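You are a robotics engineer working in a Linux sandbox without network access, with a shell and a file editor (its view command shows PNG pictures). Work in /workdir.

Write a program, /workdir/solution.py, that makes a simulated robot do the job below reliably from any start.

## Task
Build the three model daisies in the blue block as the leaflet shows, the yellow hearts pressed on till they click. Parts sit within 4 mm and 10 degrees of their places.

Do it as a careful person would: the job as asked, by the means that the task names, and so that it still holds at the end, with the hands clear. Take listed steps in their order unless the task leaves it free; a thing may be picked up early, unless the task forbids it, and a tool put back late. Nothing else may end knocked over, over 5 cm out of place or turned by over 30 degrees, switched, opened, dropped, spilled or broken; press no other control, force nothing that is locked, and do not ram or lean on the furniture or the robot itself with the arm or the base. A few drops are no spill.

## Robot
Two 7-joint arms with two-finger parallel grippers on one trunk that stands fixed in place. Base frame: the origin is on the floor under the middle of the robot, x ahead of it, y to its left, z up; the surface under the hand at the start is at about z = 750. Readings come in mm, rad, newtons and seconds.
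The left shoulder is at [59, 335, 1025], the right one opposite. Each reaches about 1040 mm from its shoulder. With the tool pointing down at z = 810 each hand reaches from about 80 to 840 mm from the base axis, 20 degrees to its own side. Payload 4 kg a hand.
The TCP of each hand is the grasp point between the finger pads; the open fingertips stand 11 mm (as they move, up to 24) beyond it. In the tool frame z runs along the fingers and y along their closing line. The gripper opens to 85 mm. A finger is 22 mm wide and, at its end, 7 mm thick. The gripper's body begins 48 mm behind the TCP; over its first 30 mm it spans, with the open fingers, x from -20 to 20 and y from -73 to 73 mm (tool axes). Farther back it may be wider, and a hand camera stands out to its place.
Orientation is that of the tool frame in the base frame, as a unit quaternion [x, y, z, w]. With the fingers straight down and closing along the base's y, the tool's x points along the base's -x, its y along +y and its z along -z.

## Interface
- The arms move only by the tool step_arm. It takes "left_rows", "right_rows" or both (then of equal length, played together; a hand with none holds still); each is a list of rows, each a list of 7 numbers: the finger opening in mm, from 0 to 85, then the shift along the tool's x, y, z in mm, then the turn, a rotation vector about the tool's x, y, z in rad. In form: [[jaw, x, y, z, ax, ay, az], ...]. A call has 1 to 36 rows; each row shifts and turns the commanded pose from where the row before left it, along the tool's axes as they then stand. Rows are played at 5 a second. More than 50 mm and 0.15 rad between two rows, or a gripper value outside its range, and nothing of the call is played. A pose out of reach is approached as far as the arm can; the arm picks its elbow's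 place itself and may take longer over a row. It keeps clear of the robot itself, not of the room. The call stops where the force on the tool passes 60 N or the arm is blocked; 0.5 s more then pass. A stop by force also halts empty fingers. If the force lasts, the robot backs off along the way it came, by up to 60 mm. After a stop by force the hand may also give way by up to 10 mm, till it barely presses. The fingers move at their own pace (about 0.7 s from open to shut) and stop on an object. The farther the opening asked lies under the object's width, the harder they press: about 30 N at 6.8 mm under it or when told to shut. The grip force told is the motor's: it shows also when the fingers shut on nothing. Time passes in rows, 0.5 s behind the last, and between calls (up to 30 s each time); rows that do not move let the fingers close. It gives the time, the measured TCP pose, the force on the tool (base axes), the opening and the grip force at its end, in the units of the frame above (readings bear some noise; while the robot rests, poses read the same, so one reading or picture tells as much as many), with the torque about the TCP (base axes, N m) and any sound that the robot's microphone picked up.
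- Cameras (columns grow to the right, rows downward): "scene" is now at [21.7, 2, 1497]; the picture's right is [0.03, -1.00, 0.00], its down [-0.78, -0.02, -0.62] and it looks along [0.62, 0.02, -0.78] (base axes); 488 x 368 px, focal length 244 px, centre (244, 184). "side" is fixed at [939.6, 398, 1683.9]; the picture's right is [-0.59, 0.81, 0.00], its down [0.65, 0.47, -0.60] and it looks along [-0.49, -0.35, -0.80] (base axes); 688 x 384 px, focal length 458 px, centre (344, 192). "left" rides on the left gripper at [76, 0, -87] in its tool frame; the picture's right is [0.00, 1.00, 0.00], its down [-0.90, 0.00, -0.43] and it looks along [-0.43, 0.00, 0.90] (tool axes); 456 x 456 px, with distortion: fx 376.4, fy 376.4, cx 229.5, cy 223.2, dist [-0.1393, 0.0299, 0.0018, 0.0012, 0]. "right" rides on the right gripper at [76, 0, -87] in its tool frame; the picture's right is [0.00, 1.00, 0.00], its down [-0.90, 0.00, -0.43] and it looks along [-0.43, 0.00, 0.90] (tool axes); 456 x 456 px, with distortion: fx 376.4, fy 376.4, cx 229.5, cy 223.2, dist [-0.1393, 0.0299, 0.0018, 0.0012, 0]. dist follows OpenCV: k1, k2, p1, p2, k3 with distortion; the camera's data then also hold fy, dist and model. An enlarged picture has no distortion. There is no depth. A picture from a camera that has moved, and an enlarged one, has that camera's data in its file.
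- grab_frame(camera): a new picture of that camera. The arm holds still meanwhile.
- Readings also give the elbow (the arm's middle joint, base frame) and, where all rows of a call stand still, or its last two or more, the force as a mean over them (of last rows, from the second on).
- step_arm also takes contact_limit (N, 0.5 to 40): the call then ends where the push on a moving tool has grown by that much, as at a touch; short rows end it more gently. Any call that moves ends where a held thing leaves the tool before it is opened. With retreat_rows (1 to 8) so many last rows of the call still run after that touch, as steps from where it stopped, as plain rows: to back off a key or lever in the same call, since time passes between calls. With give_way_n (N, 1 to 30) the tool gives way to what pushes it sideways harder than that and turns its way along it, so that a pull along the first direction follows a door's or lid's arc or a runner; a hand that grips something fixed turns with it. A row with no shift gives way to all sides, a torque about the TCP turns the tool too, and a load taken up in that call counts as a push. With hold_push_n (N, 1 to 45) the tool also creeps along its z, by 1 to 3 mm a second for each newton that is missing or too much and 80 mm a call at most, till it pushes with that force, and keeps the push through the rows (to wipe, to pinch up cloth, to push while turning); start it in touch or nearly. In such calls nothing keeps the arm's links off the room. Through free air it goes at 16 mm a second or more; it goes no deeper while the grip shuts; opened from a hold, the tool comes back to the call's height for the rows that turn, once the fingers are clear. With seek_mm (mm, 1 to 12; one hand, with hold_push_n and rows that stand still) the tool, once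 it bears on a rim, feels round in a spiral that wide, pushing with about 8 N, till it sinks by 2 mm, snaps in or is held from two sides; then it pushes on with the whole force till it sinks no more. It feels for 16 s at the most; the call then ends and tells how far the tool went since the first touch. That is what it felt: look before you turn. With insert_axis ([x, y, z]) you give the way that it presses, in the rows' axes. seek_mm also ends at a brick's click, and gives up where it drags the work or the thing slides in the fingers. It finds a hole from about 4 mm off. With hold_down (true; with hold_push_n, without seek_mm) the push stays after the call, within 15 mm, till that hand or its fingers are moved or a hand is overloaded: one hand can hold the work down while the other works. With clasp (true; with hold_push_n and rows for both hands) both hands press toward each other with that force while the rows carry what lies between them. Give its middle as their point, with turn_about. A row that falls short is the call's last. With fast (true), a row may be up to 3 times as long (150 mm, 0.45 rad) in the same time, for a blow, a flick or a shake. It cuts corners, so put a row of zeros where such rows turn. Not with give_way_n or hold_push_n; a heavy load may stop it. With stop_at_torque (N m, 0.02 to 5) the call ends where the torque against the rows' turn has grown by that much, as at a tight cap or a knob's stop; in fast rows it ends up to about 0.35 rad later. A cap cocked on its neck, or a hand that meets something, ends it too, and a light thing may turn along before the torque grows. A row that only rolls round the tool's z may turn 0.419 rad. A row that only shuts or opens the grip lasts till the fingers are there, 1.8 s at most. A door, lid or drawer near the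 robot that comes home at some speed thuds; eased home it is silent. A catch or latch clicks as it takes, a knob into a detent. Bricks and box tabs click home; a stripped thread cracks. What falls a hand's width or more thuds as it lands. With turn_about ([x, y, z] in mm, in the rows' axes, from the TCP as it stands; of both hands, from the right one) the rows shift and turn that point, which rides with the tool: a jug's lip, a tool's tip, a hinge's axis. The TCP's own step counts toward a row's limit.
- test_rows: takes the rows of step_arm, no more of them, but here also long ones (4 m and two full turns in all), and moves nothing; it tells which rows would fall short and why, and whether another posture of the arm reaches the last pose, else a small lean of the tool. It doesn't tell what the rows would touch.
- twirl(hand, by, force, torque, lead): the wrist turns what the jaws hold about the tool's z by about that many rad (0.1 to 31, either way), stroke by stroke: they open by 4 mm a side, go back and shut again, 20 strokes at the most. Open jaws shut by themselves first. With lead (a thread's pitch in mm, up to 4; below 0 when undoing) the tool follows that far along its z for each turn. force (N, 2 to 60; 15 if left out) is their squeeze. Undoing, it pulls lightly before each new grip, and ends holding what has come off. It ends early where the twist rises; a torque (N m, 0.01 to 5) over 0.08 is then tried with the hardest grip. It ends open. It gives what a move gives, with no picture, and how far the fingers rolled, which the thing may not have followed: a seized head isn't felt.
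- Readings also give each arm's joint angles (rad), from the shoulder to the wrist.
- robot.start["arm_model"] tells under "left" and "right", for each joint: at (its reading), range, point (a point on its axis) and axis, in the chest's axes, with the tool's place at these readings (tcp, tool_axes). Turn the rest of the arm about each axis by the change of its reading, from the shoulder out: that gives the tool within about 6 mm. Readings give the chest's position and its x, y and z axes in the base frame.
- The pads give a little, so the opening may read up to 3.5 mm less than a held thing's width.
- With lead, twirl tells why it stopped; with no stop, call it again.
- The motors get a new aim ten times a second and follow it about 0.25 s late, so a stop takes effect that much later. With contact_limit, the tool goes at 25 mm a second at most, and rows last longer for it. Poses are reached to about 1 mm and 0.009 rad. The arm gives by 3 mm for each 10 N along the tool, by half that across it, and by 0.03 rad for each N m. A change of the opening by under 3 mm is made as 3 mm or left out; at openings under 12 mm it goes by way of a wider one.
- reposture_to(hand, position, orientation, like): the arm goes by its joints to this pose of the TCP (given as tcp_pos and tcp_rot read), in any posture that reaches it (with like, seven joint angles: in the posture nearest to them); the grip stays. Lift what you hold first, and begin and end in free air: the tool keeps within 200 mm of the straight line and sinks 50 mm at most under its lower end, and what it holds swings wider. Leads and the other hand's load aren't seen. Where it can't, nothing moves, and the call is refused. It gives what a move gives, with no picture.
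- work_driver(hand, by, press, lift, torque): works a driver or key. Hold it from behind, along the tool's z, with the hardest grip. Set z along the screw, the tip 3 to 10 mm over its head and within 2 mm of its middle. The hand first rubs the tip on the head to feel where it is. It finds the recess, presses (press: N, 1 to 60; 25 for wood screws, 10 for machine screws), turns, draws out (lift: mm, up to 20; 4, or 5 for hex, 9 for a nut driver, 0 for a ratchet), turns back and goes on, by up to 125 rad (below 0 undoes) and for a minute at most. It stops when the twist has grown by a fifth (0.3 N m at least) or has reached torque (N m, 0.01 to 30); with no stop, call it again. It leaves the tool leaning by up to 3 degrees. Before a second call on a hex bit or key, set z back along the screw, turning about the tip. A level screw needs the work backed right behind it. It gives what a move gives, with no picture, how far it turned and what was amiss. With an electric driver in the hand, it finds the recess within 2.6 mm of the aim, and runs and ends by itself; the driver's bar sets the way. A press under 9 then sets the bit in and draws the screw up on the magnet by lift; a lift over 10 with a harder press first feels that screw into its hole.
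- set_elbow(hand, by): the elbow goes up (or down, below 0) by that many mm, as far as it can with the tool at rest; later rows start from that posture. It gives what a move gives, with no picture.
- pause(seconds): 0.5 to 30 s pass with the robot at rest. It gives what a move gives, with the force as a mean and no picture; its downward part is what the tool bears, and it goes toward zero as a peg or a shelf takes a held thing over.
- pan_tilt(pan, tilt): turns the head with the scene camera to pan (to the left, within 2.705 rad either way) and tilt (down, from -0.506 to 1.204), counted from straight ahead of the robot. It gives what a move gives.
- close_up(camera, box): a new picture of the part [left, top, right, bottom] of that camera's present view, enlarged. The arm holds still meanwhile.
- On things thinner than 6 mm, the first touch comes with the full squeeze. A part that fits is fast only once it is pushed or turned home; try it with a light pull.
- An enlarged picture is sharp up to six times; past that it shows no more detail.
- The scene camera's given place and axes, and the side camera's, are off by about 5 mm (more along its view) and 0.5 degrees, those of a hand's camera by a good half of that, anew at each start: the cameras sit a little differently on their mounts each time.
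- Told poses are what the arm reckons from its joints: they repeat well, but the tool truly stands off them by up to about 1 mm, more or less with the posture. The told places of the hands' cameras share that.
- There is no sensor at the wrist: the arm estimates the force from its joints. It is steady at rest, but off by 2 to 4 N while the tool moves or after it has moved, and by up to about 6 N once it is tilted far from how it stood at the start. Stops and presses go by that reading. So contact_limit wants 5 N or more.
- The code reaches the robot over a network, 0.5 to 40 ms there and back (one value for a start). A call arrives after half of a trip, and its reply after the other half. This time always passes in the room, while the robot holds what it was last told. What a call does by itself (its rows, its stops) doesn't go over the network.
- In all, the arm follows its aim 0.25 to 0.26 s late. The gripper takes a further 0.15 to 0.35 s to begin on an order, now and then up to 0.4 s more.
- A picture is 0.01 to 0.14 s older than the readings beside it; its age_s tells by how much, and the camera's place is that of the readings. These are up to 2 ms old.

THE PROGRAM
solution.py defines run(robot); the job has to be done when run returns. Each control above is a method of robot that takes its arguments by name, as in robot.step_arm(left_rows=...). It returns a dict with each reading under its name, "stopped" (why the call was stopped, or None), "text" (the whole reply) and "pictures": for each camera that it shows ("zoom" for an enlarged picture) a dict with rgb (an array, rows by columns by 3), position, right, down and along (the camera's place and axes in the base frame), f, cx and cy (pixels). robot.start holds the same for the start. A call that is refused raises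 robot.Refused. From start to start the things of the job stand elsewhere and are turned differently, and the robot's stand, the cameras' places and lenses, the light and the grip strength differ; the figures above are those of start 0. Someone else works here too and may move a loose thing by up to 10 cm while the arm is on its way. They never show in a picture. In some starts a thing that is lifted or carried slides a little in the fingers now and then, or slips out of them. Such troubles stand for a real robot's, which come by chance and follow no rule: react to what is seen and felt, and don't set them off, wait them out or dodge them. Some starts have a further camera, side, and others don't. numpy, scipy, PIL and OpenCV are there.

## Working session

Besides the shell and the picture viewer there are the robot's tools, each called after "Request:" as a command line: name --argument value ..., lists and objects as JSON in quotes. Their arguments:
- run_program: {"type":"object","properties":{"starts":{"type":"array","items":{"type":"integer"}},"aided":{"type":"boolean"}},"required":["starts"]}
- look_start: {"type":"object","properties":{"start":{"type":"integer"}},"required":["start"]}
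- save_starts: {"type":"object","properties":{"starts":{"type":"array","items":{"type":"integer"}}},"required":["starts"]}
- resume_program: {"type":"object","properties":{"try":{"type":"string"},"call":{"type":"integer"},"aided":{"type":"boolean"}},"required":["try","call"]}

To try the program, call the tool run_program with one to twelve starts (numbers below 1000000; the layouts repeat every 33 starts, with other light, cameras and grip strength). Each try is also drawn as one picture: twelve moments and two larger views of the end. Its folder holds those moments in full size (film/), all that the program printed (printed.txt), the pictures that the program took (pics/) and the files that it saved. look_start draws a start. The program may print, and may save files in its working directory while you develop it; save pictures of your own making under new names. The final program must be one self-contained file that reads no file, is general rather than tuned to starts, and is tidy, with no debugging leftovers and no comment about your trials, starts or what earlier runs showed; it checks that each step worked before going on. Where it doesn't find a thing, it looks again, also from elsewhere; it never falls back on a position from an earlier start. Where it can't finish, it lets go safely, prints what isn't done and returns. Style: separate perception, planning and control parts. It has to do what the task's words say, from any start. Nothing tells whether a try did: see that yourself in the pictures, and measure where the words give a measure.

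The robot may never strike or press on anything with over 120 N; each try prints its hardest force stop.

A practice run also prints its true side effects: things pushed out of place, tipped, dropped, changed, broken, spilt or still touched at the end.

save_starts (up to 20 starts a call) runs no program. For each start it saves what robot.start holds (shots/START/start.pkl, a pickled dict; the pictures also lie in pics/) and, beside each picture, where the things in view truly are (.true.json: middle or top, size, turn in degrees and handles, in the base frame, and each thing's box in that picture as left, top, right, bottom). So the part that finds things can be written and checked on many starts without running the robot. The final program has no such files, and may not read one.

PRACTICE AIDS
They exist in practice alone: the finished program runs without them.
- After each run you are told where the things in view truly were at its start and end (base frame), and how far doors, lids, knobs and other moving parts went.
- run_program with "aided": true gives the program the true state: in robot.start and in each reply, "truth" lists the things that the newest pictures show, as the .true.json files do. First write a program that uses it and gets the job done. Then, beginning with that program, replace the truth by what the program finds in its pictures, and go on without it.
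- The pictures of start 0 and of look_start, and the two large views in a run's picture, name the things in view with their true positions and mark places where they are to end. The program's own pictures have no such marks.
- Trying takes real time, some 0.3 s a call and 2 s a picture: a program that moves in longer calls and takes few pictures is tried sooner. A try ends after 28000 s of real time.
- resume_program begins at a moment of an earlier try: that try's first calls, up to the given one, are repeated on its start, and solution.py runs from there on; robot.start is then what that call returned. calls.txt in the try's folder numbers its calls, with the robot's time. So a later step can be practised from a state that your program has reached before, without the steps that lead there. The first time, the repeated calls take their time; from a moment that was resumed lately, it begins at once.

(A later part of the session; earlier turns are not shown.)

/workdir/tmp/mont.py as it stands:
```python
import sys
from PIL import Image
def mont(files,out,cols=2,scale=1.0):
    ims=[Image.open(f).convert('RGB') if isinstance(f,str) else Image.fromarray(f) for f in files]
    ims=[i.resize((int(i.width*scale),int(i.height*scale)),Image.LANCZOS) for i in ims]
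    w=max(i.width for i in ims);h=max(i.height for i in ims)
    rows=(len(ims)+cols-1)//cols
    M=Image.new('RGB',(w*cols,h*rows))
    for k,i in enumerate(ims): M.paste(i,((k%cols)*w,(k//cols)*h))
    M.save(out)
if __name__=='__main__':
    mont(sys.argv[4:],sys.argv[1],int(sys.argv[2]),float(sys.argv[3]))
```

Request:
run_program --starts '[0]'

```text
start 0: the program ran to its end; ended at 65 s after 78 calls; force stops 0; side effects: none; picture: runs/005_start0/film.png
truly, at the start (base frame, mm): stoneware flower block middle [595.0, 20.0, 779.0], turned -90.0 degrees; short daisy stem middle [404.0, -13.0, 778.0], turned 0.0 degrees; daisy leaf pair middle [357.0, 306.0, 769.0], turned 123.0 degrees; daisy calyx middle [580.0, 167.0, 768.0], turned 132.0 degrees; daisy petal ring middle [394.0, -139.0, 768.0], turned 37.0 degrees; tall daisy stem middle [494.0, 22.0, 778.0], turned 0.0 degrees; daisy leaf pair middle [579.0, 361.0, 769.0], turned 94.0 degrees; daisy calyx middle [433.0, 204.0, 768.0], turned -144.0 degrees; daisy petal ring middle [517.0, -178.0, 768.0], turned -140.0 degrees; medium daisy stem middle [449.0, 4.0, 778.0], turned 0.0 degrees; daisy leaf pair middle [450.0, 389.0, 762.0], turned -33.0 degrees; daisy calyx middle [386.0, 216.0, 768.0], turned 109.0 degrees; daisy petal ring middle [695.0, -351.0, 763.0], turned 79.0 degrees; daisy heart middle [391.0, -222.0, 770.0], turned 10.0 degrees; daisy heart middle [415.0, -310.0, 770.0], turned -95.0 degrees; daisy heart middle [526.0, -301.0, 770.0], turned -57.0 degrees
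truly, at the end (base frame, mm): stoneware flower block middle [595.0, 20.0, 779.0], turned -90.0 degrees; short daisy stem middle [404.0, -13.0, 778.0], turned 0.0 degrees; daisy leaf pair middle [357.0, 306.0, 769.0], turned 123.0 degrees; daisy calyx middle [580.0, 167.0, 768.0], turned 132.0 degrees; daisy petal ring middle [394.0, -139.0, 768.0], turned 37.0 degrees; tall daisy stem middle [494.0, 22.0, 778.0], turned 0.0 degrees; daisy leaf pair middle [579.0, 361.0, 769.0], turned 94.0 degrees; daisy calyx middle [433.0, 204.0, 768.0], turned -144.0 degrees; daisy petal ring middle [517.0, -178.0, 768.0], turned -140.0 degrees; medium daisy stem middle [449.0, 4.0, 778.0], turned 0.0 degrees; daisy leaf pair middle [450.0, 389.0, 762.0], turned -33.0 degrees; daisy calyx middle [386.0, 216.0, 768.0], turned 109.0 degrees; daisy petal ring middle [695.0, -351.0, 763.0], turned 79.0 degrees; daisy heart middle [391.0, -222.0, 770.0], turned 10.0 degrees; daisy heart middle [415.0, -310.0, 770.0], turned -95.0 degrees; daisy heart middle [526.0, -301.0, 770.0], turned -57.0 degrees
0.9, 0.4, -0.1] w 30.4 None q [0.005, 0.553, -0.442, 1.943, 0.339, 0.731, 2.501] t 35.7 []
left move [464.25 204.   831.78] err [ 0.15 -0.3   0.72] [-0.2  -0.32  0.16] F [-0.1, 1.5, 1.1] w 30.4 None q [-0.023, 0.876, -0.456, 1.426, 0.199, 1.325, 2.693] t 37.1 []
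left move [478.4  204.   821.69] err [ 0.4   0.5  -0.39] [-0.18  0.1   0.19] F [-0.5, 0.2, 2.8] w 30.4 None q [0.012, 1.119, -0.438, 1.066, 0.161, 1.695, 2.745] t 38.0 []
left move [464.3  204.   911.79] err [-0.9   0.2  -0.39] [ 0.4  -0.21 -0.32] F [-0.6, 1.8, 0.1] w 30.4 None q [-0.031, 0.773, -0.494, 1.347, 0.175, 1.511, 2.688] t 39.2 []
left move [435.46 206.46 839.48] err [ 0.44 -0.76  1.12] [-0.38  0.21  0.43] F [-0.9, 0.1, 0.1] w 30.4 None q [0.14, 0.511, -0.229, 1.96, 0.152, 0.691, 1.89] t 41.1 []
left move [433.   207.48 839.48] err [-0.2  -0.08 -0.08] [ 0.18 -0.   -0.16] F [0.5, -0.8, -0.1] w 30.4 None q [0.295, 0.49, -0.021, 1.986, 0.007, 0.663, 1.255] t 42.9 []
left move [433.   235.25 831.78] err [-0.5   0.15 -0.18] [0.02 0.19 0.12] F [0.0, -1.3, 1.8] w 30.4 None q [-0.393, 0.592, -0.398, 2.065, -0.415, 0.592, 1.977] t 44.3 []
left move [430.54 206.46 839.48] err [ 0.76 -0.16 -0.18] [-0.02 -0.24  0.23] F [-0.2, 0.5, -0.7] w 30.4 None q [0.599, 0.497, 0.386, 2.012, -0.295, 0.672, 0.757] t 46.2 []
left move [429.52 204.   839.48] err [-0.52  0.2  -0.38] [-0.23  0.04 -0.12] F [-1.0, 0.7, 0.5] w 30.4 None q [0.747, 0.527, 0.585, 2.019, -0.44, 0.71, 0.115] t 48.0 []
left move [417.62 204.   865.87] err [-0.02 -0.4   0.53] [ 0.02  0.21 -0.11] F [-0.7, -0.7, -0.5] w 30.4 None q [0.963, 0.351, 0.681, 2.258, -0.368, 0.372, -0.012] t 49.0 []
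left move [433.   186.38 884.82] err [ 0.3   0.72 -0.72] [ 0.18 -0.32  0.08] F [-0.8, 0.0, 0.6] w 30.4 None q [0.52, 0.415, 0.215, 1.922, -0.124, 0.81, 1.332] t 51.9 []
left move [413.42 204.   855.47] err [-0.32  0.2   0.93] [ 0.26  0.32 -0.32] F [-0.5, -0.8, -0.2] w 30.4 None q [0.271, 0.367, -0.152, 2.164, 0.264, 0.482, 2.512] t 54.9 []
left move [436.01 202.26 839.48] err [ 0.69 -0.66 -1.18] [-0.16 -0.1  -0.13] F [0.3, 0.8, 0.9] w 30.4 None q [-0.012, 0.56, -0.473, 1.95, 0.372, 0.723, 2.985] t 56.3 []
left move [ 430.  250. 1000.] err [-1.6  0.1  0.9] [ 0.   -0.34  0.34] F [-1.1, -0.6, -0.1] w 30.4 None q [-0.267, 0.264, -0.602, 1.758, 0.162, 1.166, 2.754] t 57.6 []
left grip 0 0.0 22.9 [-0.4, 0.0, 0.2]
left grip 14 13.9 0.0 [0.2, 0.0, 0.2]
left grip 22 22.0 0.0 [0.1, -0.1, 0.3]
left grip 50 49.9 0.0 [0.3, 0.0, 0.3]
left grip 85 84.7 0.0 [0.0, 0.0, 0.3]
```

```bash
cd /workdir; cat > tmp/s.py <<'E'
import pickle,json,glob,sys,cv2
sys.path.insert(0,'tmp')
from mont import mont
import numpy as np
from scipy.spatial.transform import Rotation as Rot
from scipy.optimize import least_squares
np.set_printoptions(precision=2,suppress=True,linewidth=200)
log=pickle.load(open('runs/005_start0/log.pkl','rb'))
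for hand in('right','left'):
    obs=[]
    for h,P,r,z in log:
        if h!=hand or not isinstance(P,list):continue
        R=Rot.from_quat(r[h+'_tcp_rot']).as_matrix();p=np.array(r[h+'_tcp_pos'])
        C=np.array([z['right'],z['down'],z['along']]).T
        g=cv2.GaussianBlur(z['rgb'][...,1].astype(float),(0,0),1.5)
        thr=(130 if h=='right' else 60)
        n,l,st,ce=cv2.connectedComponentsWithStats((g<thr).astype('uint8'))
        k=min([i for i in range(1,n) if st[i,4]>500],key=lambda i:np.linalg.norm(ce[i]-228))
        print(h,R.T@(z['position']-p),(R.T@C[:,0])[[0,2]]*1e3,(R.T@C[:,2])[:2]*1e3,ce[k],st[k,2:])
        obs.append((p,R,z['position'],C,(ce[k]+.5-[z['cx'],z['cy']])/z['f'],P))
    C0=np.array([[0,1,0],[-.9024,0,-.431],[-.431,0,.9024]]).T
    for mode in('tcp','cam'):
        def res(x):
            o=[]
            for p,R,c,C,uv,P in obs:
                if mode=='tcp': c=p+R@[76,0,-87];C=R@C0
                c=c+C@C0.T@x[3:6];C=C@Rot.from_rotvec(x[6:]/57.3).as_matrix()
                q=C.T@(x[:3]-c);o.append(q[:2]-uv*q[2])
            return np.ravel(o)
        s=least_squares(res,[*obs[0][5],0,0,0,0,0,0],loss='soft_l1',f_scale=.3)
        print(mode,s.x,np.std(s.fun));print(s.fun)
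mont([z['rgb'] for h,P,r,z in log if not isinstance(P,list) and P in(0,14,22)],'tmp/a.png',3)
E
python3 tmp/s.py
```

```text
right [ 76.62  -0.27 -86.24] [ 0.4 -1.7] [-430.52    1.71] [243.42 252.77] [  56   50 2153]
right [ 77.11   0.03 -86.13] [-0.58 -2.41] [-430.38    2.01] [133.63 193.54] [ 148  229 5119]
right [ 76.45  -0.51 -85.91] [ 2.02 -2.24] [-429.74    2.89] [265.38 240.37] [  66   66 3417]
right [ 76.54  -0.06 -86.27] [4.13 0.31] [-430.92    1.51] [237.28 249.59] [  64   62 3151]
right [ 76.56  -0.09 -86.22] [ 0.94 -2.05] [-429.83    2.26] [247.45 241.44] [  44   44 1504]
right [ 76.35  -0.36 -86.32] [ 0.92 -1.04] [-428.56    1.46] [125.86 246.76] [ 51  43 764]
right [ 76.24  -0.13 -86.46] [-1.85  1.37] [-428.38   -2.04] [241.99 248.18] [  64   58 2885]
right [ 76.08  -0.63 -86.44] [1.05 1.02] [-428.43   -0.47] [246.83 220.95] [   456    456 185787]
right [ 76.58  -0.78 -86.18] [1.21 0.33] [-430.58    0.18] [222.97 238.2 ] [  63   57 2868]
right [ 76.09  -0.17 -85.99] [0.38 1.  ] [-431.93   -0.79] [159.11 131.72] [  415   318 78259]
right [ 75.74  -0.42 -86.28] [-0.51  0.74] [-430.77   -0.89] [238.07 244.85] [  55   54 2325]
right [ 76.24  -0.14 -86.08] [-0.22  1.47] [-429.05   -1.45] [243.73 245.9 ] [  49   45 1723]
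right [ 76.92  -0.36 -86.1 ] [-2.06 -2.12] [-431.82    0.98] [237.75 241.49] [  59   48 2183]
right [ 76.78   0.37 -86.21] [ 1.13 -1.72] [-430.54    2.13] [242.92 244.02] [  65   59 3033]
tcp [ 516.96 -177.9   773.87  -71.7     0.12  150.51    0.57   -0.31   17.18] 0.4124363091284536
[-0.13  0.22  0.29 -0.29 -0.81  0.25  0.82  0.01  0.02 -0.   -0.53  0.03  0.23 -0.07 -1.09 -0.26  0.22 -0.51  0.09  0.66  0.32  0.12 -0.1  -0.61  0.02  0.51 -0.17 -0.06]
cam [ 516.43 -177.66  773.31  -73.22    0.16  152.56    0.55   -0.4    18.05] 0.4030876718076808
[-0.03 -0.05  0.1  -0.05 -0.57  0.26  0.81 -0.04 -0.08  0.14 -0.86 -0.08  0.14 -0.06 -0.96 -0.27  0.47 -0.18  0.05  0.61  0.68  0.04 -0.12 -0.5   0.34  0.17 -0.43  0.11]
left [ 76.33  -0.42 -88.04] [-1.38 -1.9 ] [-429.94    1.18] [226.31 226.53] [  52   47 1894]
left [ 76.14  -0.53 -88.14] [ 1.45 -2.24] [-429.97    2.58] [226.41 224.83] [  60   55 2609]
left [ 76.52  -0.4  -88.  ] [ 0.36 -2.  ] [-429.75    1.95] [230.05 230.29] [  61   61 2927]
left [ 77.01  -0.55 -87.69] [ 2.15 -1.53] [-429.91    2.3 ] [222.37 225.01] [  62   61 2905]
left [ 76.59  -0.5  -88.13] [ 1.41 -0.74] [-429.42    1.29] [235.04 225.49] [  42   42 1381]
left [ 76.66  -0.6  -87.88] [-0.06 -1.77] [-432.12    1.6 ] [234.64 231.8 ] [  60   55 2647]
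left [ 77.1   -0.32 -87.67] [-0.37 -0.61] [-432.41    0.32] [233.83 230.18] [  61   56 2672]
left [ 77.38  -0.25 -87.53] [ 0.18 -0.93] [-431.01    0.92] [227.28 231.77] [  62   62 3012]
left [ 77.06   0.56 -87.99] [-1.04  2.37] [-431.43   -2.6 ] [233.06 218.58] [  61   56 2691]
left [ 76.51   0.7  -87.89] [-0.51  2.69] [-430.24   -2.66] [219.13 233.65] [  61   57 2719]
left [ 76.69   0.57 -87.89] [-0.12  1.14] [-430.24   -1.09] [228.74 240.73] [  52   51 2099]
left [ 77.    -0.09 -87.87] [-0.53 -0.75] [-431.7    0.4] [227.02 231.01] [  47   43 1573]
left [ 75.91  -0.47 -87.53] [-1.03  0.13] [-431.37   -0.55] [231.86 226.54] [  54   45 1899]
left [ 76.18  -0.23 -87.76] [ 0.62 -0.66] [-430.18    0.94] [224.98 219.93] [  61   55 2702]
tcp [432.61 204.05 772.72 -16.71   1.48  35.63   0.07  -0.49  -7.85] 0.3125893910224332
[ 0.18 -0.14  0.2   0.13  0.07 -0.38  0.05 -0.   -0.25  0.33  0.01 -0.02 -0.36 -0.08 -0.05  0.15 -0.16  1.13  0.19  0.06  0.03 -0.45  0.73 -0.11 -0.23 -0.06 -0.11  0.06]
cam [432.81 203.74 774.   -21.81   1.23  45.04   0.06  -0.45 -12.57] 0.3354608527980669
[ 0.08  0.01  0.05  0.05  0.   -0.54 -0.04 -0.04 -0.39  0.24  0.13 -0.07 -0.25  0.02 -0.14  0.17 -0.2   1.21  0.27  0.01  0.04 -0.66  0.64 -0.07  0.11 -0.17 -0.1   0.18]
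```

View /workdir/tmp/a.png

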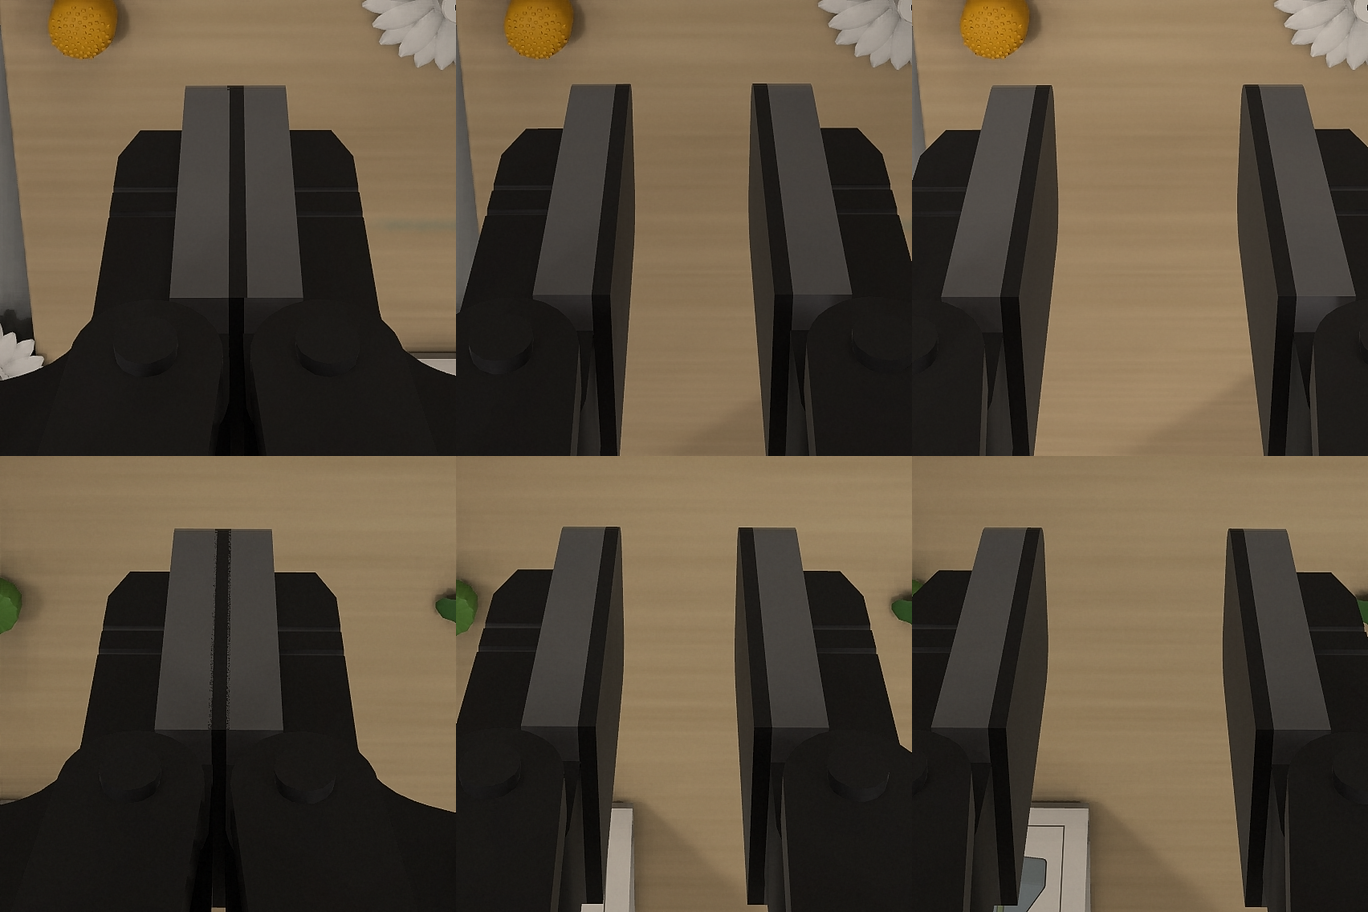

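```bash
cd /workdir; cat > tmp/base.py <<'E'
import numpy as np, pickle, os, time
from scipy.spatial.transform import Rotation as Rot
np.set_printoptions(precision=2,suppress=True,linewidth=200)
def orient(yaw,tilt=0.):
    return (Rot.from_euler('z',yaw,degrees=True)*Rot.from_quat([0,1,0,0])*Rot.from_euler('y',tilt,degrees=True)).as_matrix()
LOG=[]
class Arm:
    def __init__(s,robot,hand):
        s.robot=robot;s.hand=hand;s.r=robot.start;s.jaw=85;s.cmd=s.pose()
    def pose(s):
        return np.array(s.r[s.hand+'_tcp_pos']),Rot.from_quat(s.r[s.hand+'_tcp_rot']).as_matrix()
    def rows(s,p,R,step=45,ang=.14):
        p0,R0=s.cmd
        w=Rot.from_matrix(R0.T@R).as_rotvec()
        n=max(1,int(np.ceil(max(np.linalg.norm(p-p0)/step,np.linalg.norm(w)/ang))))
        rows=[];Rc=R0
        for i in range(n):
            rows.append([float(s.jaw),*map(float,Rc.T@(p-p0)/n),*map(float,w/n)])
            Rc=Rc@Rot.from_rotvec(w/n).as_matrix()
        return rows
    def step(s,rows,**k):
        s.r=s.robot.step_arm(**{s.hand+'_rows':rows},**k)
        extra=[l for l in s.r['text'].split('\n') if not l.startswith(('left','right','chest','head','clock'))]
        if extra: print('   TEXT',extra)
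        return s.r
    def move(s,p,R=None,jaw=None,step=45,quiet=True,**k):
        if jaw is not None:s.jaw=jaw
        p=np.array(p,float)
        if R is None:R=s.cmd[1]
        rows=s.rows(p,R,step)+[[s.jaw,0,0,0,0,0,0]]*(0 if k else 2)
        for i in range(0,len(rows),36): s.step(rows[i:i+36],**k)
        p1,R1=s.pose()
        bad=s.r['stopped'] or np.linalg.norm(p1-p)>3
        s.cmd=(p1,R1) if bad else (p,R)
        if bad or not quiet: print(s.hand,'move',p,'err',p1-p,np.degrees(Rot.from_matrix(R1@R.T).as_rotvec()),'F',s.r[s.hand+'_force'],'w',s.r[s.hand+'_width'],s.r['stopped'],'q',s.r[s.hand+'_joint angles'])
    def at(s,P,R,G,**k): s.move(np.array(P,float)-R@G,R,**k)
    def grip(s,jaw):
        s.jaw=jaw;s.step([[jaw,0,0,0,0,0,0]]*2);print(s.hand,'grip',jaw,s.r[s.hand+'_width'],s.r[s.hand+'_gripper_force'],s.r[s.hand+'_force'])
    def zoom(s,P,half,tag=''):
        p,R=s.pose()
        c=R.T@(np.array(P)-p)-[76,0,-87]
        a=np.array([-.43,0,.903]);d=np.array([-.903,0,-.43])
        u=229.5+376.4*c[1]/(c@a);v=223.2+376.4*(c@d)/(c@a);h=max(38,376.4*half/(c@a))
        r=s.robot.close_up(camera=s.hand,box=[int(max(0,u-h)),int(max(0,v-h)),int(min(456,u+h)),int(min(456,v+h))])
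        LOG.append((tag,s.hand,P,dict(s.r),r['pictures']['zoom']));pickle.dump(LOG,open('log.pkl','wb'))
        return r['pictures']['zoom']
    def look(s,P,yaw,elev,dist,half=None,tag=''):
        R=orient(yaw,elev-64.5)
        a=R@np.array([-.43,0,.903])
        s.move(np.array(P)-a*dist-R@np.array([76,0,-87]),R)
        if half: return s.zoom(P,half,tag)
def corner(t,d,h):
    t=np.radians(t);u=np.array([np.sin(t),0,-np.cos(t)]);e=np.array([np.cos(t),0,np.sin(t)])
    return np.array([-11,0,24.3])+d*e+h*u
E
cat tmp/base.py > solution.py; cat >> solution.py <<'E'
def run(robot):
    L=Arm(robot,'left');R=Arm(robot,'right')
    Z=np.array([0,0,1.])
    # stem
    R.move([404,-100,950],orient(-90,0),jaw=20)
    G=corner(35,4,7);Ro=orient(-90,35);P=np.array([404,-13-70.5+62,778])
    R.at(P+60*Z,Ro,G);R.at(P,Ro,G,step=15,quiet=False);R.grip(0);R.at(P+150*Z,Ro,G,step=30)
    R.move(R.cmd[0],orient(-90,-20));
    R.move([450,-50,980],orient(0,-20))
    Ro=orient(0,-55);H=np.array([595,96,796.])
    R.at(H+Z*(79+60)-[60,0,0],Ro,G,quiet=False)
    L.move([500,350,1000],orient(0,0),jaw=85)
    L.move([550,350,1000],orient(-45,-30))
    L.look(H+Z*100-[120,0,0],-80,10,420)
    robot.grab_frame(camera='left');L.zoom(H+Z*140-[130,0,0],150,'hand')
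    R.at(H+Z*(79+8),Ro,G,quiet=False)
    L.look(H+Z*50,-80,15,250,70,'stem')
    L.zoom(H,20,'foot')
    R.zoom(H,20,'foot own')
    R.at(H+Z*(79-40),Ro,G,step=3,contact_limit=8,quiet=False)
    L.zoom(H+Z*50,70,'in')
    R.grip(25)
    L.zoom(H+Z*50,70,'free');L.zoom(H+Z*105,20,'peg')
    R.move(R.cmd[0]-[60,0,-30])
    L.move([500,350,1000],orient(0,0))
    R.move([450,-150,1000],orient(0,0))
    robot.grab_frame(camera='side')
E
```

```text
(no output)
```

Request:
run_program --starts '[0]'

```text
start 0: the program ran to its end; ended at 37 s after 27 calls; force stops 0; side effects: none; picture: runs/006_start0/film.png
truly, at the start (base frame, mm): stoneware flower block middle [595.0, 20.0, 779.0], turned -90.0 degrees; short daisy stem middle [404.0, -13.0, 778.0], turned 0.0 degrees; daisy leaf pair middle [357.0, 306.0, 769.0], turned 123.0 degrees; daisy calyx middle [580.0, 167.0, 768.0], turned 132.0 degrees; daisy petal ring middle [394.0, -139.0, 768.0], turned 37.0 degrees; tall daisy stem middle [494.0, 22.0, 778.0], turned 0.0 degrees; daisy leaf pair middle [579.0, 361.0, 769.0], turned 94.0 degrees; daisy calyx middle [433.0, 204.0, 768.0], turned -144.0 degrees; daisy petal ring middle [517.0, -178.0, 768.0], turned -140.0 degrees; medium daisy stem middle [449.0, 4.0, 778.0], turned 0.0 degrees; daisy leaf pair middle [450.0, 389.0, 762.0], turned -33.0 degrees; daisy calyx middle [386.0, 216.0, 768.0], turned 109.0 degrees; daisy petal ring middle [695.0, -351.0, 763.0], turned 79.0 degrees; daisy heart middle [391.0, -222.0, 770.0], turned 10.0 degrees; daisy heart middle [415.0, -310.0, 770.0], turned -95.0 degrees; daisy heart middle [526.0, -301.0, 770.0], turned -57.0 degrees
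truly, at the end (base frame, mm): stoneware flower block middle [595.0, 20.0, 779.0], turned -90.0 degrees; short daisy stem middle [595.0, 98.0, 839.0], turned 16.0 degrees; daisy leaf pair middle [357.0, 306.0, 769.0], turned 123.0 degrees; daisy calyx middle [580.0, 167.0, 768.0], turned 132.0 degrees; daisy petal ring middle [394.0, -139.0, 768.0], turned 37.0 degrees; tall daisy stem middle [494.0, 22.0, 778.0], turned 0.0 degrees; daisy leaf pair middle [579.0, 361.0, 769.0], turned 94.0 degrees; daisy calyx middle [433.0, 204.0, 768.0], turned -144.0 degrees; daisy petal ring middle [517.0, -178.0, 768.0], turned -140.0 degrees; medium daisy stem middle [449.0, 4.0, 778.0], turned 0.0 degrees; daisy leaf pair middle [450.0, 389.0, 762.0], turned -33.0 degrees; daisy calyx middle [386.0, 216.0, 768.0], turned 109.0 degrees; daisy petal ring middle [695.0, -351.0, 763.0], turned 79.0 degrees; daisy heart middle [391.0, -222.0, 770.0], turned 10.0 degrees; daisy heart middle [415.0, -310.0, 770.0], turned -95.0 degrees; daisy heart middle [526.0, -301.0, 770.0], turned -57.0 degrees
right move [404.   -30.43 797.21] err [-0.1   0.23 -0.31] [-0.18  0.1  -0.05] F [1.3, 0.1, 1.4] w 20.0 None q [-0.183, 0.866, -0.766, 2.117, -0.161, 0.113, 1.414]
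right grip 0 6.7 29.3 [3.3, -0.1, 1.3]
right move [515.79  96.   943.93] err [-0.49  0.2   0.07] [ 0.   -0.13 -0.26] F [1.2, 1.6, 2.6] w 6.7 None q [1.122, 0.67, -0.009, 1.737, 1.408, 0.855, 0.935]
left move [423.14 390.14 980.56] err [ 92.36 -29.84  14.04] [15.99  8.63 25.5 ] F [1.4, -2.2, 0.8] w 85.3 None q [-0.761, 1.737, -2.686, 1.826, 1.473, 2.051, 3.056]
right move [575.79  96.   891.93] err [ 0.01 -0.7   0.07] [ 0.   -0.13 -0.26] F [0.4, 0.8, 1.8] w 6.7 None q [1.042, 0.808, 0.038, 1.66, 1.524, 0.75, 0.864]
left move [573.13 220.05 912.16] err [-58.13 134.95  80.14] [11.19  6.6  24.95] F [0.8, -1.6, 0.2] w 85.3 None q [-0.756, 1.744, -2.681, 1.831, 1.47, 2.042, 3.06]
   TEXT ["stopped in row 15 (right hand): the force on the tool changed by as much as was asked; the commanded pose now lies on the row's line, as far along as the tool got"]
right move [575.79  96.   843.93] err [-0.19  1.9  11.97] [ 0.61 -0.44  0.06] F [0.1, 6.0, 2.6] w 6.7 stopped in row 15 (right hand): the force on the tool changed by as much as was asked; the commanded pose now lies on the row's line, as far along as the tool got q [1.054, 0.878, 0.058, 1.674, 1.618, 0.737, 0.723]
right grip 25 24.9 0.0 [0.9, 1.3, 2.9]
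right move [ 450. -150. 1000.] err [ 0.2 -0.6  3.4] [-0.69  0.46  0.11] F [1.5, -0.2, 0.5] w 24.9 None q [-0.264, 0.579, -1.14, 1.564, 0.536, 1.361, 2.206]
```

```bash
cd /workdir; P=$(ls -d runs/* | tail -1); cat $P/printed.txt; python3 tmp/mont.py tmp/a.png 4 1 $(ls $P/pics/*.png | grep -v '/000\|side')
```

```text
right move [404.   -30.43 797.21] err [-0.1   0.23 -0.31] [-0.18  0.1  -0.05] F [1.3, 0.1, 1.4] w 20.0 None q [-0.183, 0.866, -0.766, 2.117, -0.161, 0.113, 1.414]
right grip 0 6.7 29.3 [3.3, -0.1, 1.3]
right move [515.79  96.   943.93] err [-0.49  0.2   0.07] [ 0.   -0.13 -0.26] F [1.2, 1.6, 2.6] w 6.7 None q [1.122, 0.67, -0.009, 1.737, 1.408, 0.855, 0.935]
left move [423.14 390.14 980.56] err [ 92.36 -29.84  14.04] [15.99  8.63 25.5 ] F [1.4, -2.2, 0.8] w 85.3 None q [-0.761, 1.737, -2.686, 1.826, 1.473, 2.051, 3.056]
right move [575.79  96.   891.93] err [ 0.01 -0.7   0.07] [ 0.   -0.13 -0.26] F [0.4, 0.8, 1.8] w 6.7 None q [1.042, 0.808, 0.038, 1.66, 1.524, 0.75, 0.864]
left move [573.13 220.05 912.16] err [-58.13 134.95  80.14] [11.19  6.6  24.95] F [0.8, -1.6, 0.2] w 85.3 None q [-0.756, 1.744, -2.681, 1.831, 1.47, 2.042, 3.06]
   TEXT ["stopped in row 15 (right hand): the force on the tool changed by as much as was asked; the commanded pose now lies on the row's line, as far along as the tool got"]
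right move [575.79  96.   843.93] err [-0.19  1.9  11.97] [ 0.61 -0.44  0.06] F [0.1, 6.0, 2.6] w 6.7 stopped in row 15 (right hand): the force on the tool changed by as much as was asked; the commanded pose now lies on the row's line, as far along as the tool got q [1.054, 0.878, 0.058, 1.674, 1.618, 0.737, 0.723]
right grip 25 24.9 0.0 [0.9, 1.3, 2.9]
right move [ 450. -150. 1000.] err [ 0.2 -0.6  3.4] [-0.69  0.46  0.11] F [1.5, -0.2, 0.5] w 24.9 None q [-0.264, 0.579, -1.14, 1.564, 0.536, 1.361, 2.206]
```

View /workdir/tmp/a.png

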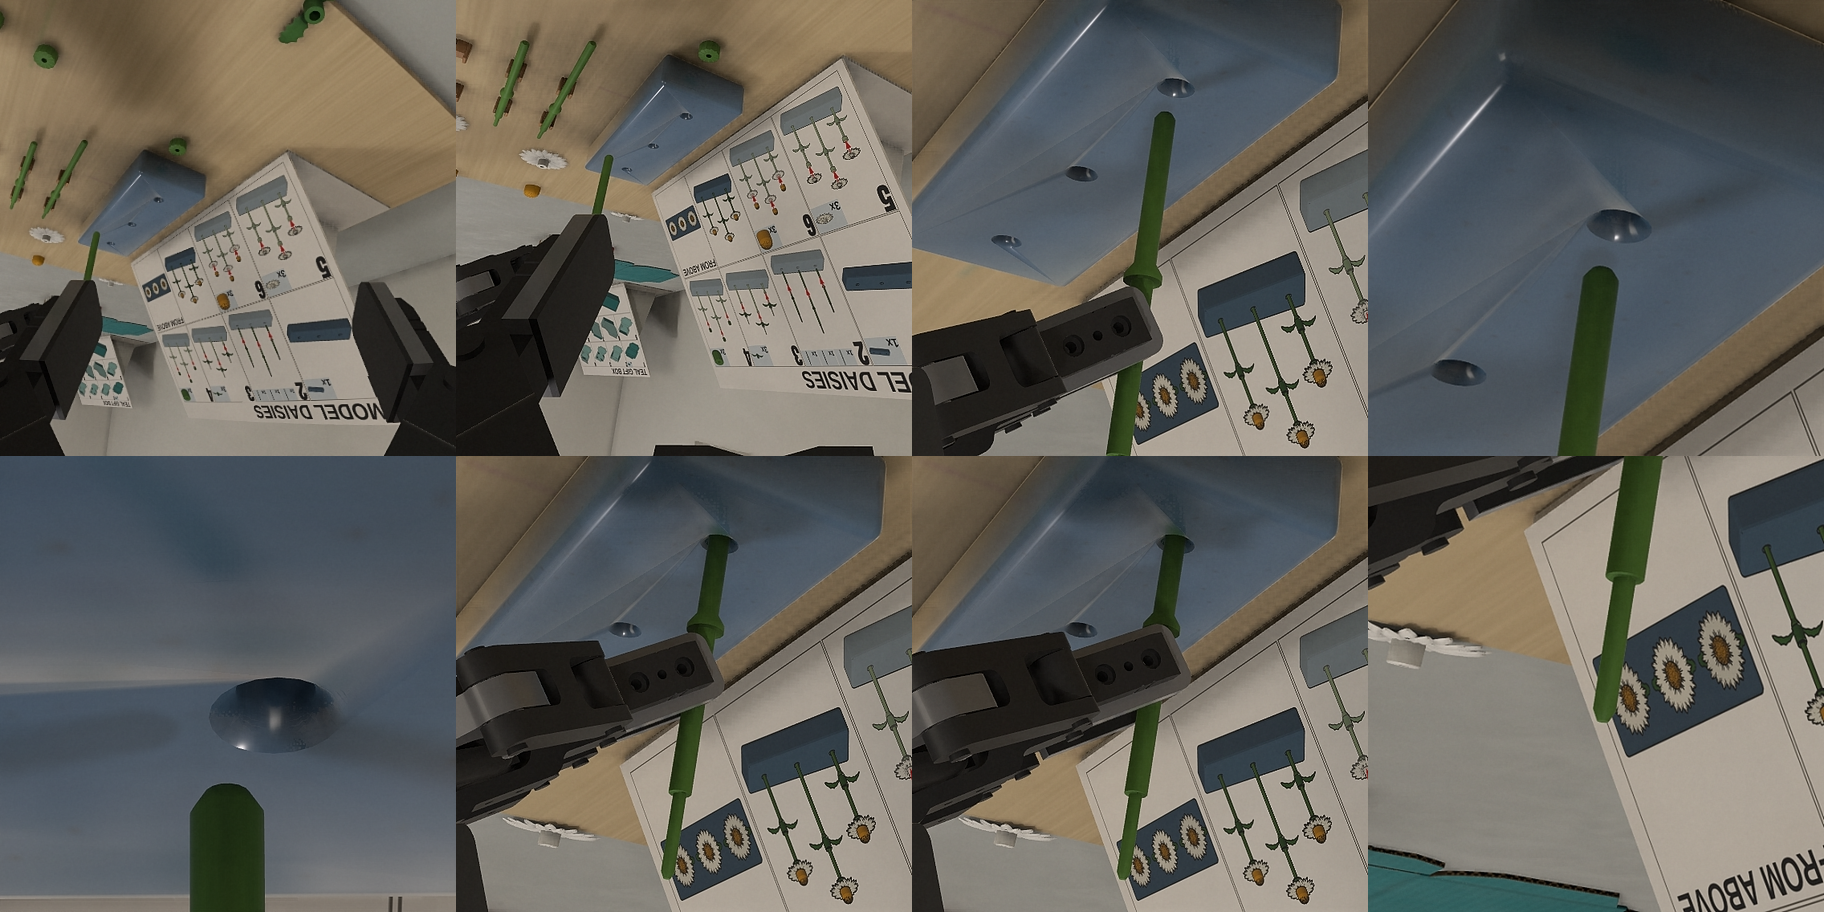

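```bash
cd /workdir; cat tmp/base.py > solution.py; cat >> solution.py <<'E'
def run(robot):
    L=Arm(robot,'left');R=Arm(robot,'right')
    Z=np.array([0,0,1.])
    R.move([404,-100,950],orient(-90,0),jaw=20)
    G=corner(35,4,7);Ro=orient(-90,35);P=np.array([404,-13-70.5+62,778])
    R.at(P+60*Z,Ro,G);R.at(P,Ro,G,step=15);R.grip(0);R.at(P+150*Z,Ro,G,step=30)
    R.move(R.cmd[0],orient(-90,-20));
    R.move([450,-50,980],orient(0,-20))
    Ro=orient(0,-55);H=np.array([595,98,796.])
    R.at(H+Z*(79+8),Ro,G)
    R.at(H+Z*(79-40),Ro,G,step=3,contact_limit=8,quiet=False)
    R.grip(25)
    R.move(R.cmd[0]-[60,0,-30]);R.move([450,-150,1000],orient(0,0));R.move([500,-200,1000],orient(-90,30),jaw=0)
    top=np.array([595,98,909.5])
    # leaf
    L.move([400,300,950],orient(123,0),jaw=30)
    G=corner(32,3,12.5);Ro=orient(123,32);P=np.array([357,306,776.])
    L.at(P+50*Z,Ro,G);L.at(P,Ro,G,step=15,quiet=False);L.grip(0);L.at(P+200*Z,Ro,G,step=30)
    L.zoom(P+195*Z,45,'leaf own')
    L.at([500,98,1000],orient(180,32),G)
    R.look([500,98,993],-90,180,250,45,'leaf side');R.zoom([440,98,1060],160,'gripper')
    Ro=orient(90,32)
    L.at(top+Z*24,Ro,G)
    R.look(top,-100,170,300,40,'over')
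    L.zoom(top+Z*10,20,'own')
    L.at(top+Z*(14-90),Ro,G,step=3,contact_limit=8,quiet=False)
    R.zoom(top-60*Z,70,'down')
    L.grip(28);R.zoom(top-60*Z,70,'free')
    L.move(L.cmd[0]+[0,40,40]);L.move([500,250,1000],orient(150,20))
    # calyx
    G=corner(20,5,9.5);Ro=orient(150,20);P=np.array([433,204,773.])
    L.at(P+50*Z,Ro,G,jaw=34);L.at(P,Ro,G,step=15,quiet=False);L.grip(0);L.at(P+200*Z,Ro,G,step=30)
    L.zoom(P+195*Z,18,'calyx own')
    L.at([480,98,1050],orient(180,20),G)
    R.look([480,98,1044],-90,180,200)
    L.at([480,98,1050],orient(90,90),G);R.zoom([480,90,1044],20,'calyx under')
    L.at([480,98,1050],orient(90,20),G);R.zoom([480,98,1044],20,'calyx side')
    L.at(top+Z*21,Ro,G)
    R.look(top,-100,170,300)
    L.at(top+Z*(11-35),Ro,G,step=3,contact_limit=8,quiet=False)
    L.grip(32);R.zoom(top-15*Z,30,'calyx free')
    L.move(L.cmd[0]+[0,0,60]);L.move([500,300,1000],orient(90,30),jaw=0)
    # ring
    G=corner(10,7,7.5);Ro=orient(-120,10);P=np.array([517,-178,774.])
    R.at(P+100*Z,Ro,G,jaw=26);R.at(P,Ro,G,step=15,quiet=False);R.grip(0);R.at(P+200*Z,Ro,G,step=30)
    R.zoom(P+195*Z,40,'ring own')
    L.look([480,20,1044],90,180,200)
    R.at([480,20,1050],orient(-90,10),G);L.zoom([480,20,1044],40,'ring side')
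    R.at([480,20,1050],orient(-90,80),G);L.zoom([480,20,1044],40,'ring under')
    R.at([480,20,1050],orient(-90,10),G)
    L.move([500,300,1000],orient(90,60));L.look(top,100,170,300)
    R.at(top+Z*22,Ro,G)
    R.at(top+Z*(12-25),Ro,G,step=3,contact_limit=8,quiet=False)
    R.grip(24);L.zoom(top-10*Z,35,'ring free')
    R.move(R.cmd[0]+[0,0,60])
    # heart
    G=corner(10,8,14.5);P=np.array([391,-222,778.])
    R.at(P+200*Z,Ro,G,jaw=38);R.at(P+40*Z,Ro,G);R.at(P,Ro,G,step=15,quiet=False);R.grip(0);R.at(P+200*Z,Ro,G,step=30)
    L.move([500,300,1000],orient(90,60));L.look([480,20,1044],90,180,200)
    R.at([480,20,1050],orient(-90,10),G);L.zoom([480,20,1044],20,'heart side')
    R.at([480,20,1050],orient(-90,80),G);L.zoom([480,20,1044],20,'heart under')
    R.at([480,20,1050],orient(-90,10),G)
    L.move([500,300,1000],orient(90,60));L.look(top,100,170,300)
    R.at(top+Z*26,Ro,G)
    for k in range(4):
        R.at(top+Z*(16-25),Ro,G,step=2,contact_limit=[8,10,12,14][k],quiet=False)
        print(R.pose()[0]+R.pose()[1]@G)
        L.zoom(top,25,'heart')
        if 'click' in R.r['text']: break
    R.grip(36);L.zoom(top,25,'heart free')
    R.move(R.cmd[0]+[0,0,60]);L.zoom(top,25,'heart free')
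E
```

```text
(no output)
```

Request:
run_program --starts '[0]'

```text
start 0: the program ran to its end; ended at 153 s after 96 calls; force stops 0; side effects: none; picture: runs/007_start0/film.png
truly, at the start (base frame, mm): stoneware flower block middle [595.0, 20.0, 779.0], turned -90.0 degrees; short daisy stem middle [404.0, -13.0, 778.0], turned 0.0 degrees; daisy leaf pair middle [357.0, 306.0, 769.0], turned 123.0 degrees; daisy calyx middle [580.0, 167.0, 768.0], turned 132.0 degrees; daisy petal ring middle [394.0, -139.0, 768.0], turned 37.0 degrees; tall daisy stem middle [494.0, 22.0, 778.0], turned 0.0 degrees; daisy leaf pair middle [579.0, 361.0, 769.0], turned 94.0 degrees; daisy calyx middle [433.0, 204.0, 768.0], turned -144.0 degrees; daisy petal ring middle [517.0, -178.0, 768.0], turned -140.0 degrees; medium daisy stem middle [449.0, 4.0, 778.0], turned 0.0 degrees; daisy leaf pair middle [450.0, 389.0, 762.0], turned -33.0 degrees; daisy calyx middle [386.0, 216.0, 768.0], turned 109.0 degrees; daisy petal ring middle [695.0, -351.0, 763.0], turned 79.0 degrees; daisy heart middle [391.0, -222.0, 770.0], turned 10.0 degrees; daisy heart middle [415.0, -310.0, 770.0], turned -95.0 degrees; daisy heart middle [526.0, -301.0, 770.0], turned -57.0 degrees
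truly, at the end (base frame, mm): stoneware flower block middle [595.0, 20.0, 779.0], turned -90.0 degrees; short daisy stem middle [493.0, 94.0, 790.0], turned -85.0 degrees; daisy leaf pair middle [609.0, 103.0, 803.0], turned 80.0 degrees; daisy calyx middle [580.0, 167.0, 768.0], turned 132.0 degrees; daisy petal ring middle [394.0, -139.0, 768.0], turned 37.0 degrees; tall daisy stem middle [494.0, 22.0, 778.0], turned 0.0 degrees; daisy leaf pair middle [579.0, 361.0, 769.0], turned 94.0 degrees; daisy calyx middle [655.0, 93.0, 771.0], turned -162.0 degrees; daisy petal ring middle [657.0, 72.0, 789.0], turned -145.0 degrees; medium daisy stem middle [450.0, 4.0, 778.0], turned 1.0 degrees; daisy leaf pair middle [450.0, 389.0, 762.0], turned -32.0 degrees; daisy calyx middle [386.0, 216.0, 768.0], turned 109.0 degrees; daisy petal ring middle [695.0, -351.0, 763.0], turned 79.0 degrees; daisy heart middle [562.0, 98.0, 807.0], turned 103.0 degrees; daisy heart middle [415.0, -310.0, 770.0], turned -95.0 degrees; daisy heart middle [526.0, -301.0, 770.0], turned -57.0 degrees
[ 0.79 -1.17  0.96] [-0.    0.04  0.39] F [0.8, 0.9, 1.0] w 26.1 None q [0.07, 0.691, -0.243, 1.848, 0.059, 0.497, 0.756]
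right grip 0 8.7 29.9 [0.7, 1.1, 1.2]
left move [ 480.    108.79 1012.73] err [11.3  94.81 -5.13] [42.99 -0.    0.  ] F [0.7, -3.2, 2.6] w 0.0 None q [-3.063, -0.838, -2.334, 1.765, -1.299, 2.051, 2.719]
left move [ 500.  300. 1000.] err [ -7.8 -87.7   6.2] [-10.66   0.02   0.36] F [-0.1, -4.2, 2.5] w 0.0 None q [-3.063, -0.831, -2.313, 1.754, -1.285, 2.042, 2.709]
left move [561.77 286.47 911.43] err [-69.57 -74.17  93.77] [34.69  3.13 -9.41] F [0.4, -4.2, 3.0] w 0.0 None q [-3.063, -0.833, -2.313, 1.756, -1.285, 2.042, 2.712]
right move [594.81  97.67 914.84] err [-0.81 -0.37 -0.84] [-0.05 -0.13  0.53] F [1.0, 1.1, 1.3] w 8.7 None q [0.557, 0.906, -0.223, 0.899, 0.122, 1.185, 0.337]
   TEXT ['heard: thud']
right grip 24 24.1 0.0 [-0.4, 0.7, 2.1]
right move [ 390.31 -223.2   789.34] err [ 1.19 -1.    0.06] [0.04 0.2  0.41] F [0.0, 0.5, 1.8] w 38.0 None q [0.012, 0.532, -0.23, 2.281, -0.066, 0.227, 0.913]
right grip 0 22.0 29.6 [0.1, 0.4, 2.2]
left move [ 500.  300. 1000.] err [ -6.8 -78.6   4.5] [-9.13  0.02  0.36] F [-0.1, -3.8, 2.3] w 0.0 None q [-3.068, -0.831, -2.295, 1.738, -1.269, 2.04, 2.707]
left move [ 480.    108.79 1012.73] err [ 12.4  108.81  -8.13] [45.49  0.15  0.39] F [1.4, -2.9, 2.4] w 0.0 None q [-3.067, -0.833, -2.302, 1.749, -1.276, 2.044, 2.714]
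left move [ 500.  300. 1000.] err [ -7.  -73.9   4.1] [-8.5   0.08  0.79] F [0.0, -2.7, 2.9] w 0.0 None q [-3.061, -0.834, -2.265, 1.742, -1.271, 2.051, 2.71]
left move [561.77 286.47 911.43] err [-67.77 -60.77  91.77] [36.86  3.62 -8.94] F [-0.9, -4.6, 2.2] w 0.0 None q [-3.06, -0.836, -2.267, 1.738, -1.274, 2.049, 2.71]
right move [594.31  96.8  911.84] err [-0.41  0.9  -0.14] [0.28 0.19 0.67] F [1.1, -0.1, 0.3] w 22.0 None q [0.553, 0.911, -0.225, 0.897, 0.117, 1.185, 0.346]
[594.54  98.96 900.36]
right move [594.31  96.8  911.84] err [-0.31  1.    0.06] [0.18 0.14 0.66] F [1.3, -0.2, 0.4] w 22.0 None q [0.553, 0.911, -0.225, 0.897, 0.117, 1.185, 0.346]
[594.65  99.05 900.56]
right move [594.31  96.8  911.84] err [-0.31  1.    0.16] [0.18 0.14 0.66] F [1.3, -0.2, 0.2] w 22.0 None q [0.553, 0.911, -0.225, 0.897, 0.117, 1.185, 0.346]
[594.65  99.05 900.66]
right move [594.31  96.8  911.84] err [-0.31  1.    0.16] [0.18 0.14 0.66] F [1.2, -0.3, 0.3] w 22.0 None q [0.553, 0.911, -0.225, 0.897, 0.117, 1.185, 0.346]
[594.65  99.05 900.66]
right grip 36 35.7 0.0 [0.7, 0.9, 0.9]
```

```bash
cd /workdir; P=$(ls -d runs/* | tail -1); head -12 $P/printed.txt | cut -c1-200; python3 tmp/mont.py tmp/a.png 5 0.85 $(ls $P/pics/*.png | grep -v '/000\|side')
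```

```text
right grip 0 6.7 30.0 [3.9, 0.0, 1.9]
   TEXT ["stopped in row 7 (right hand): the force on the tool changed by as much as was asked; the commanded pose now lies on the row's line, as far along as the tool got"]
right move [575.79  98.   843.93] err [ 0.71  0.4  40.17] [ 0.31 -0.44 -0.35] F [1.6, 0.9, 2.3] w 6.7 stopped in row 7 (right hand): the force on the tool changed by as much as was asked; the commande
right grip 25 24.9 0.1 [0.4, 3.2, 1.8]
left move [353.43 311.49 789.94] err [ 0.07 -0.59  1.06] [ 0.32 -0.01  0.03] F [0.6, -2.1, 0.3] w 30.4 None q [-1.133, 0.845, -0.874, 2.529, -0.663, -0.096, 2.142]
left grip 0 13.9 29.9 [0.6, -0.4, 0.4]
   TEXT ["stopped in row 31 (left hand): the force on the tool changed by as much as was asked; the commanded pose now lies on the row's line, as far along as the tool got"]
left move [595.   104.55 847.44] err [-0.2   0.95 18.66] [ 0.23 -0.19  0.22] F [1.3, -2.1, 1.9] w 13.9 stopped in row 31 (left hand): the force on the tool changed by as much as was asked; the command
left grip 28 28.1 0.1 [2.1, -1.5, 0.5]
left move [430.42 205.49 790.1 ] err [0.28 0.91 0.3 ] [-0.22  0.14  0.05] F [-0.2, -1.5, -0.1] w 33.9 None q [-2.089, -1.061, -1.726, 2.344, -1.656, 1.197, 1.859]
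left grip 0 16.8 30.3 [0.0, -1.2, 0.0]
left move [592.42  99.49 902.6 ] err [1.18 0.11 0.5 ] [0.03 0.21 0.11] F [0.0, -0.7, -0.5] w 16.5 None q [-2.187, -0.796, -2.061, 1.621, -1.051, 0.972, 0.962]
```

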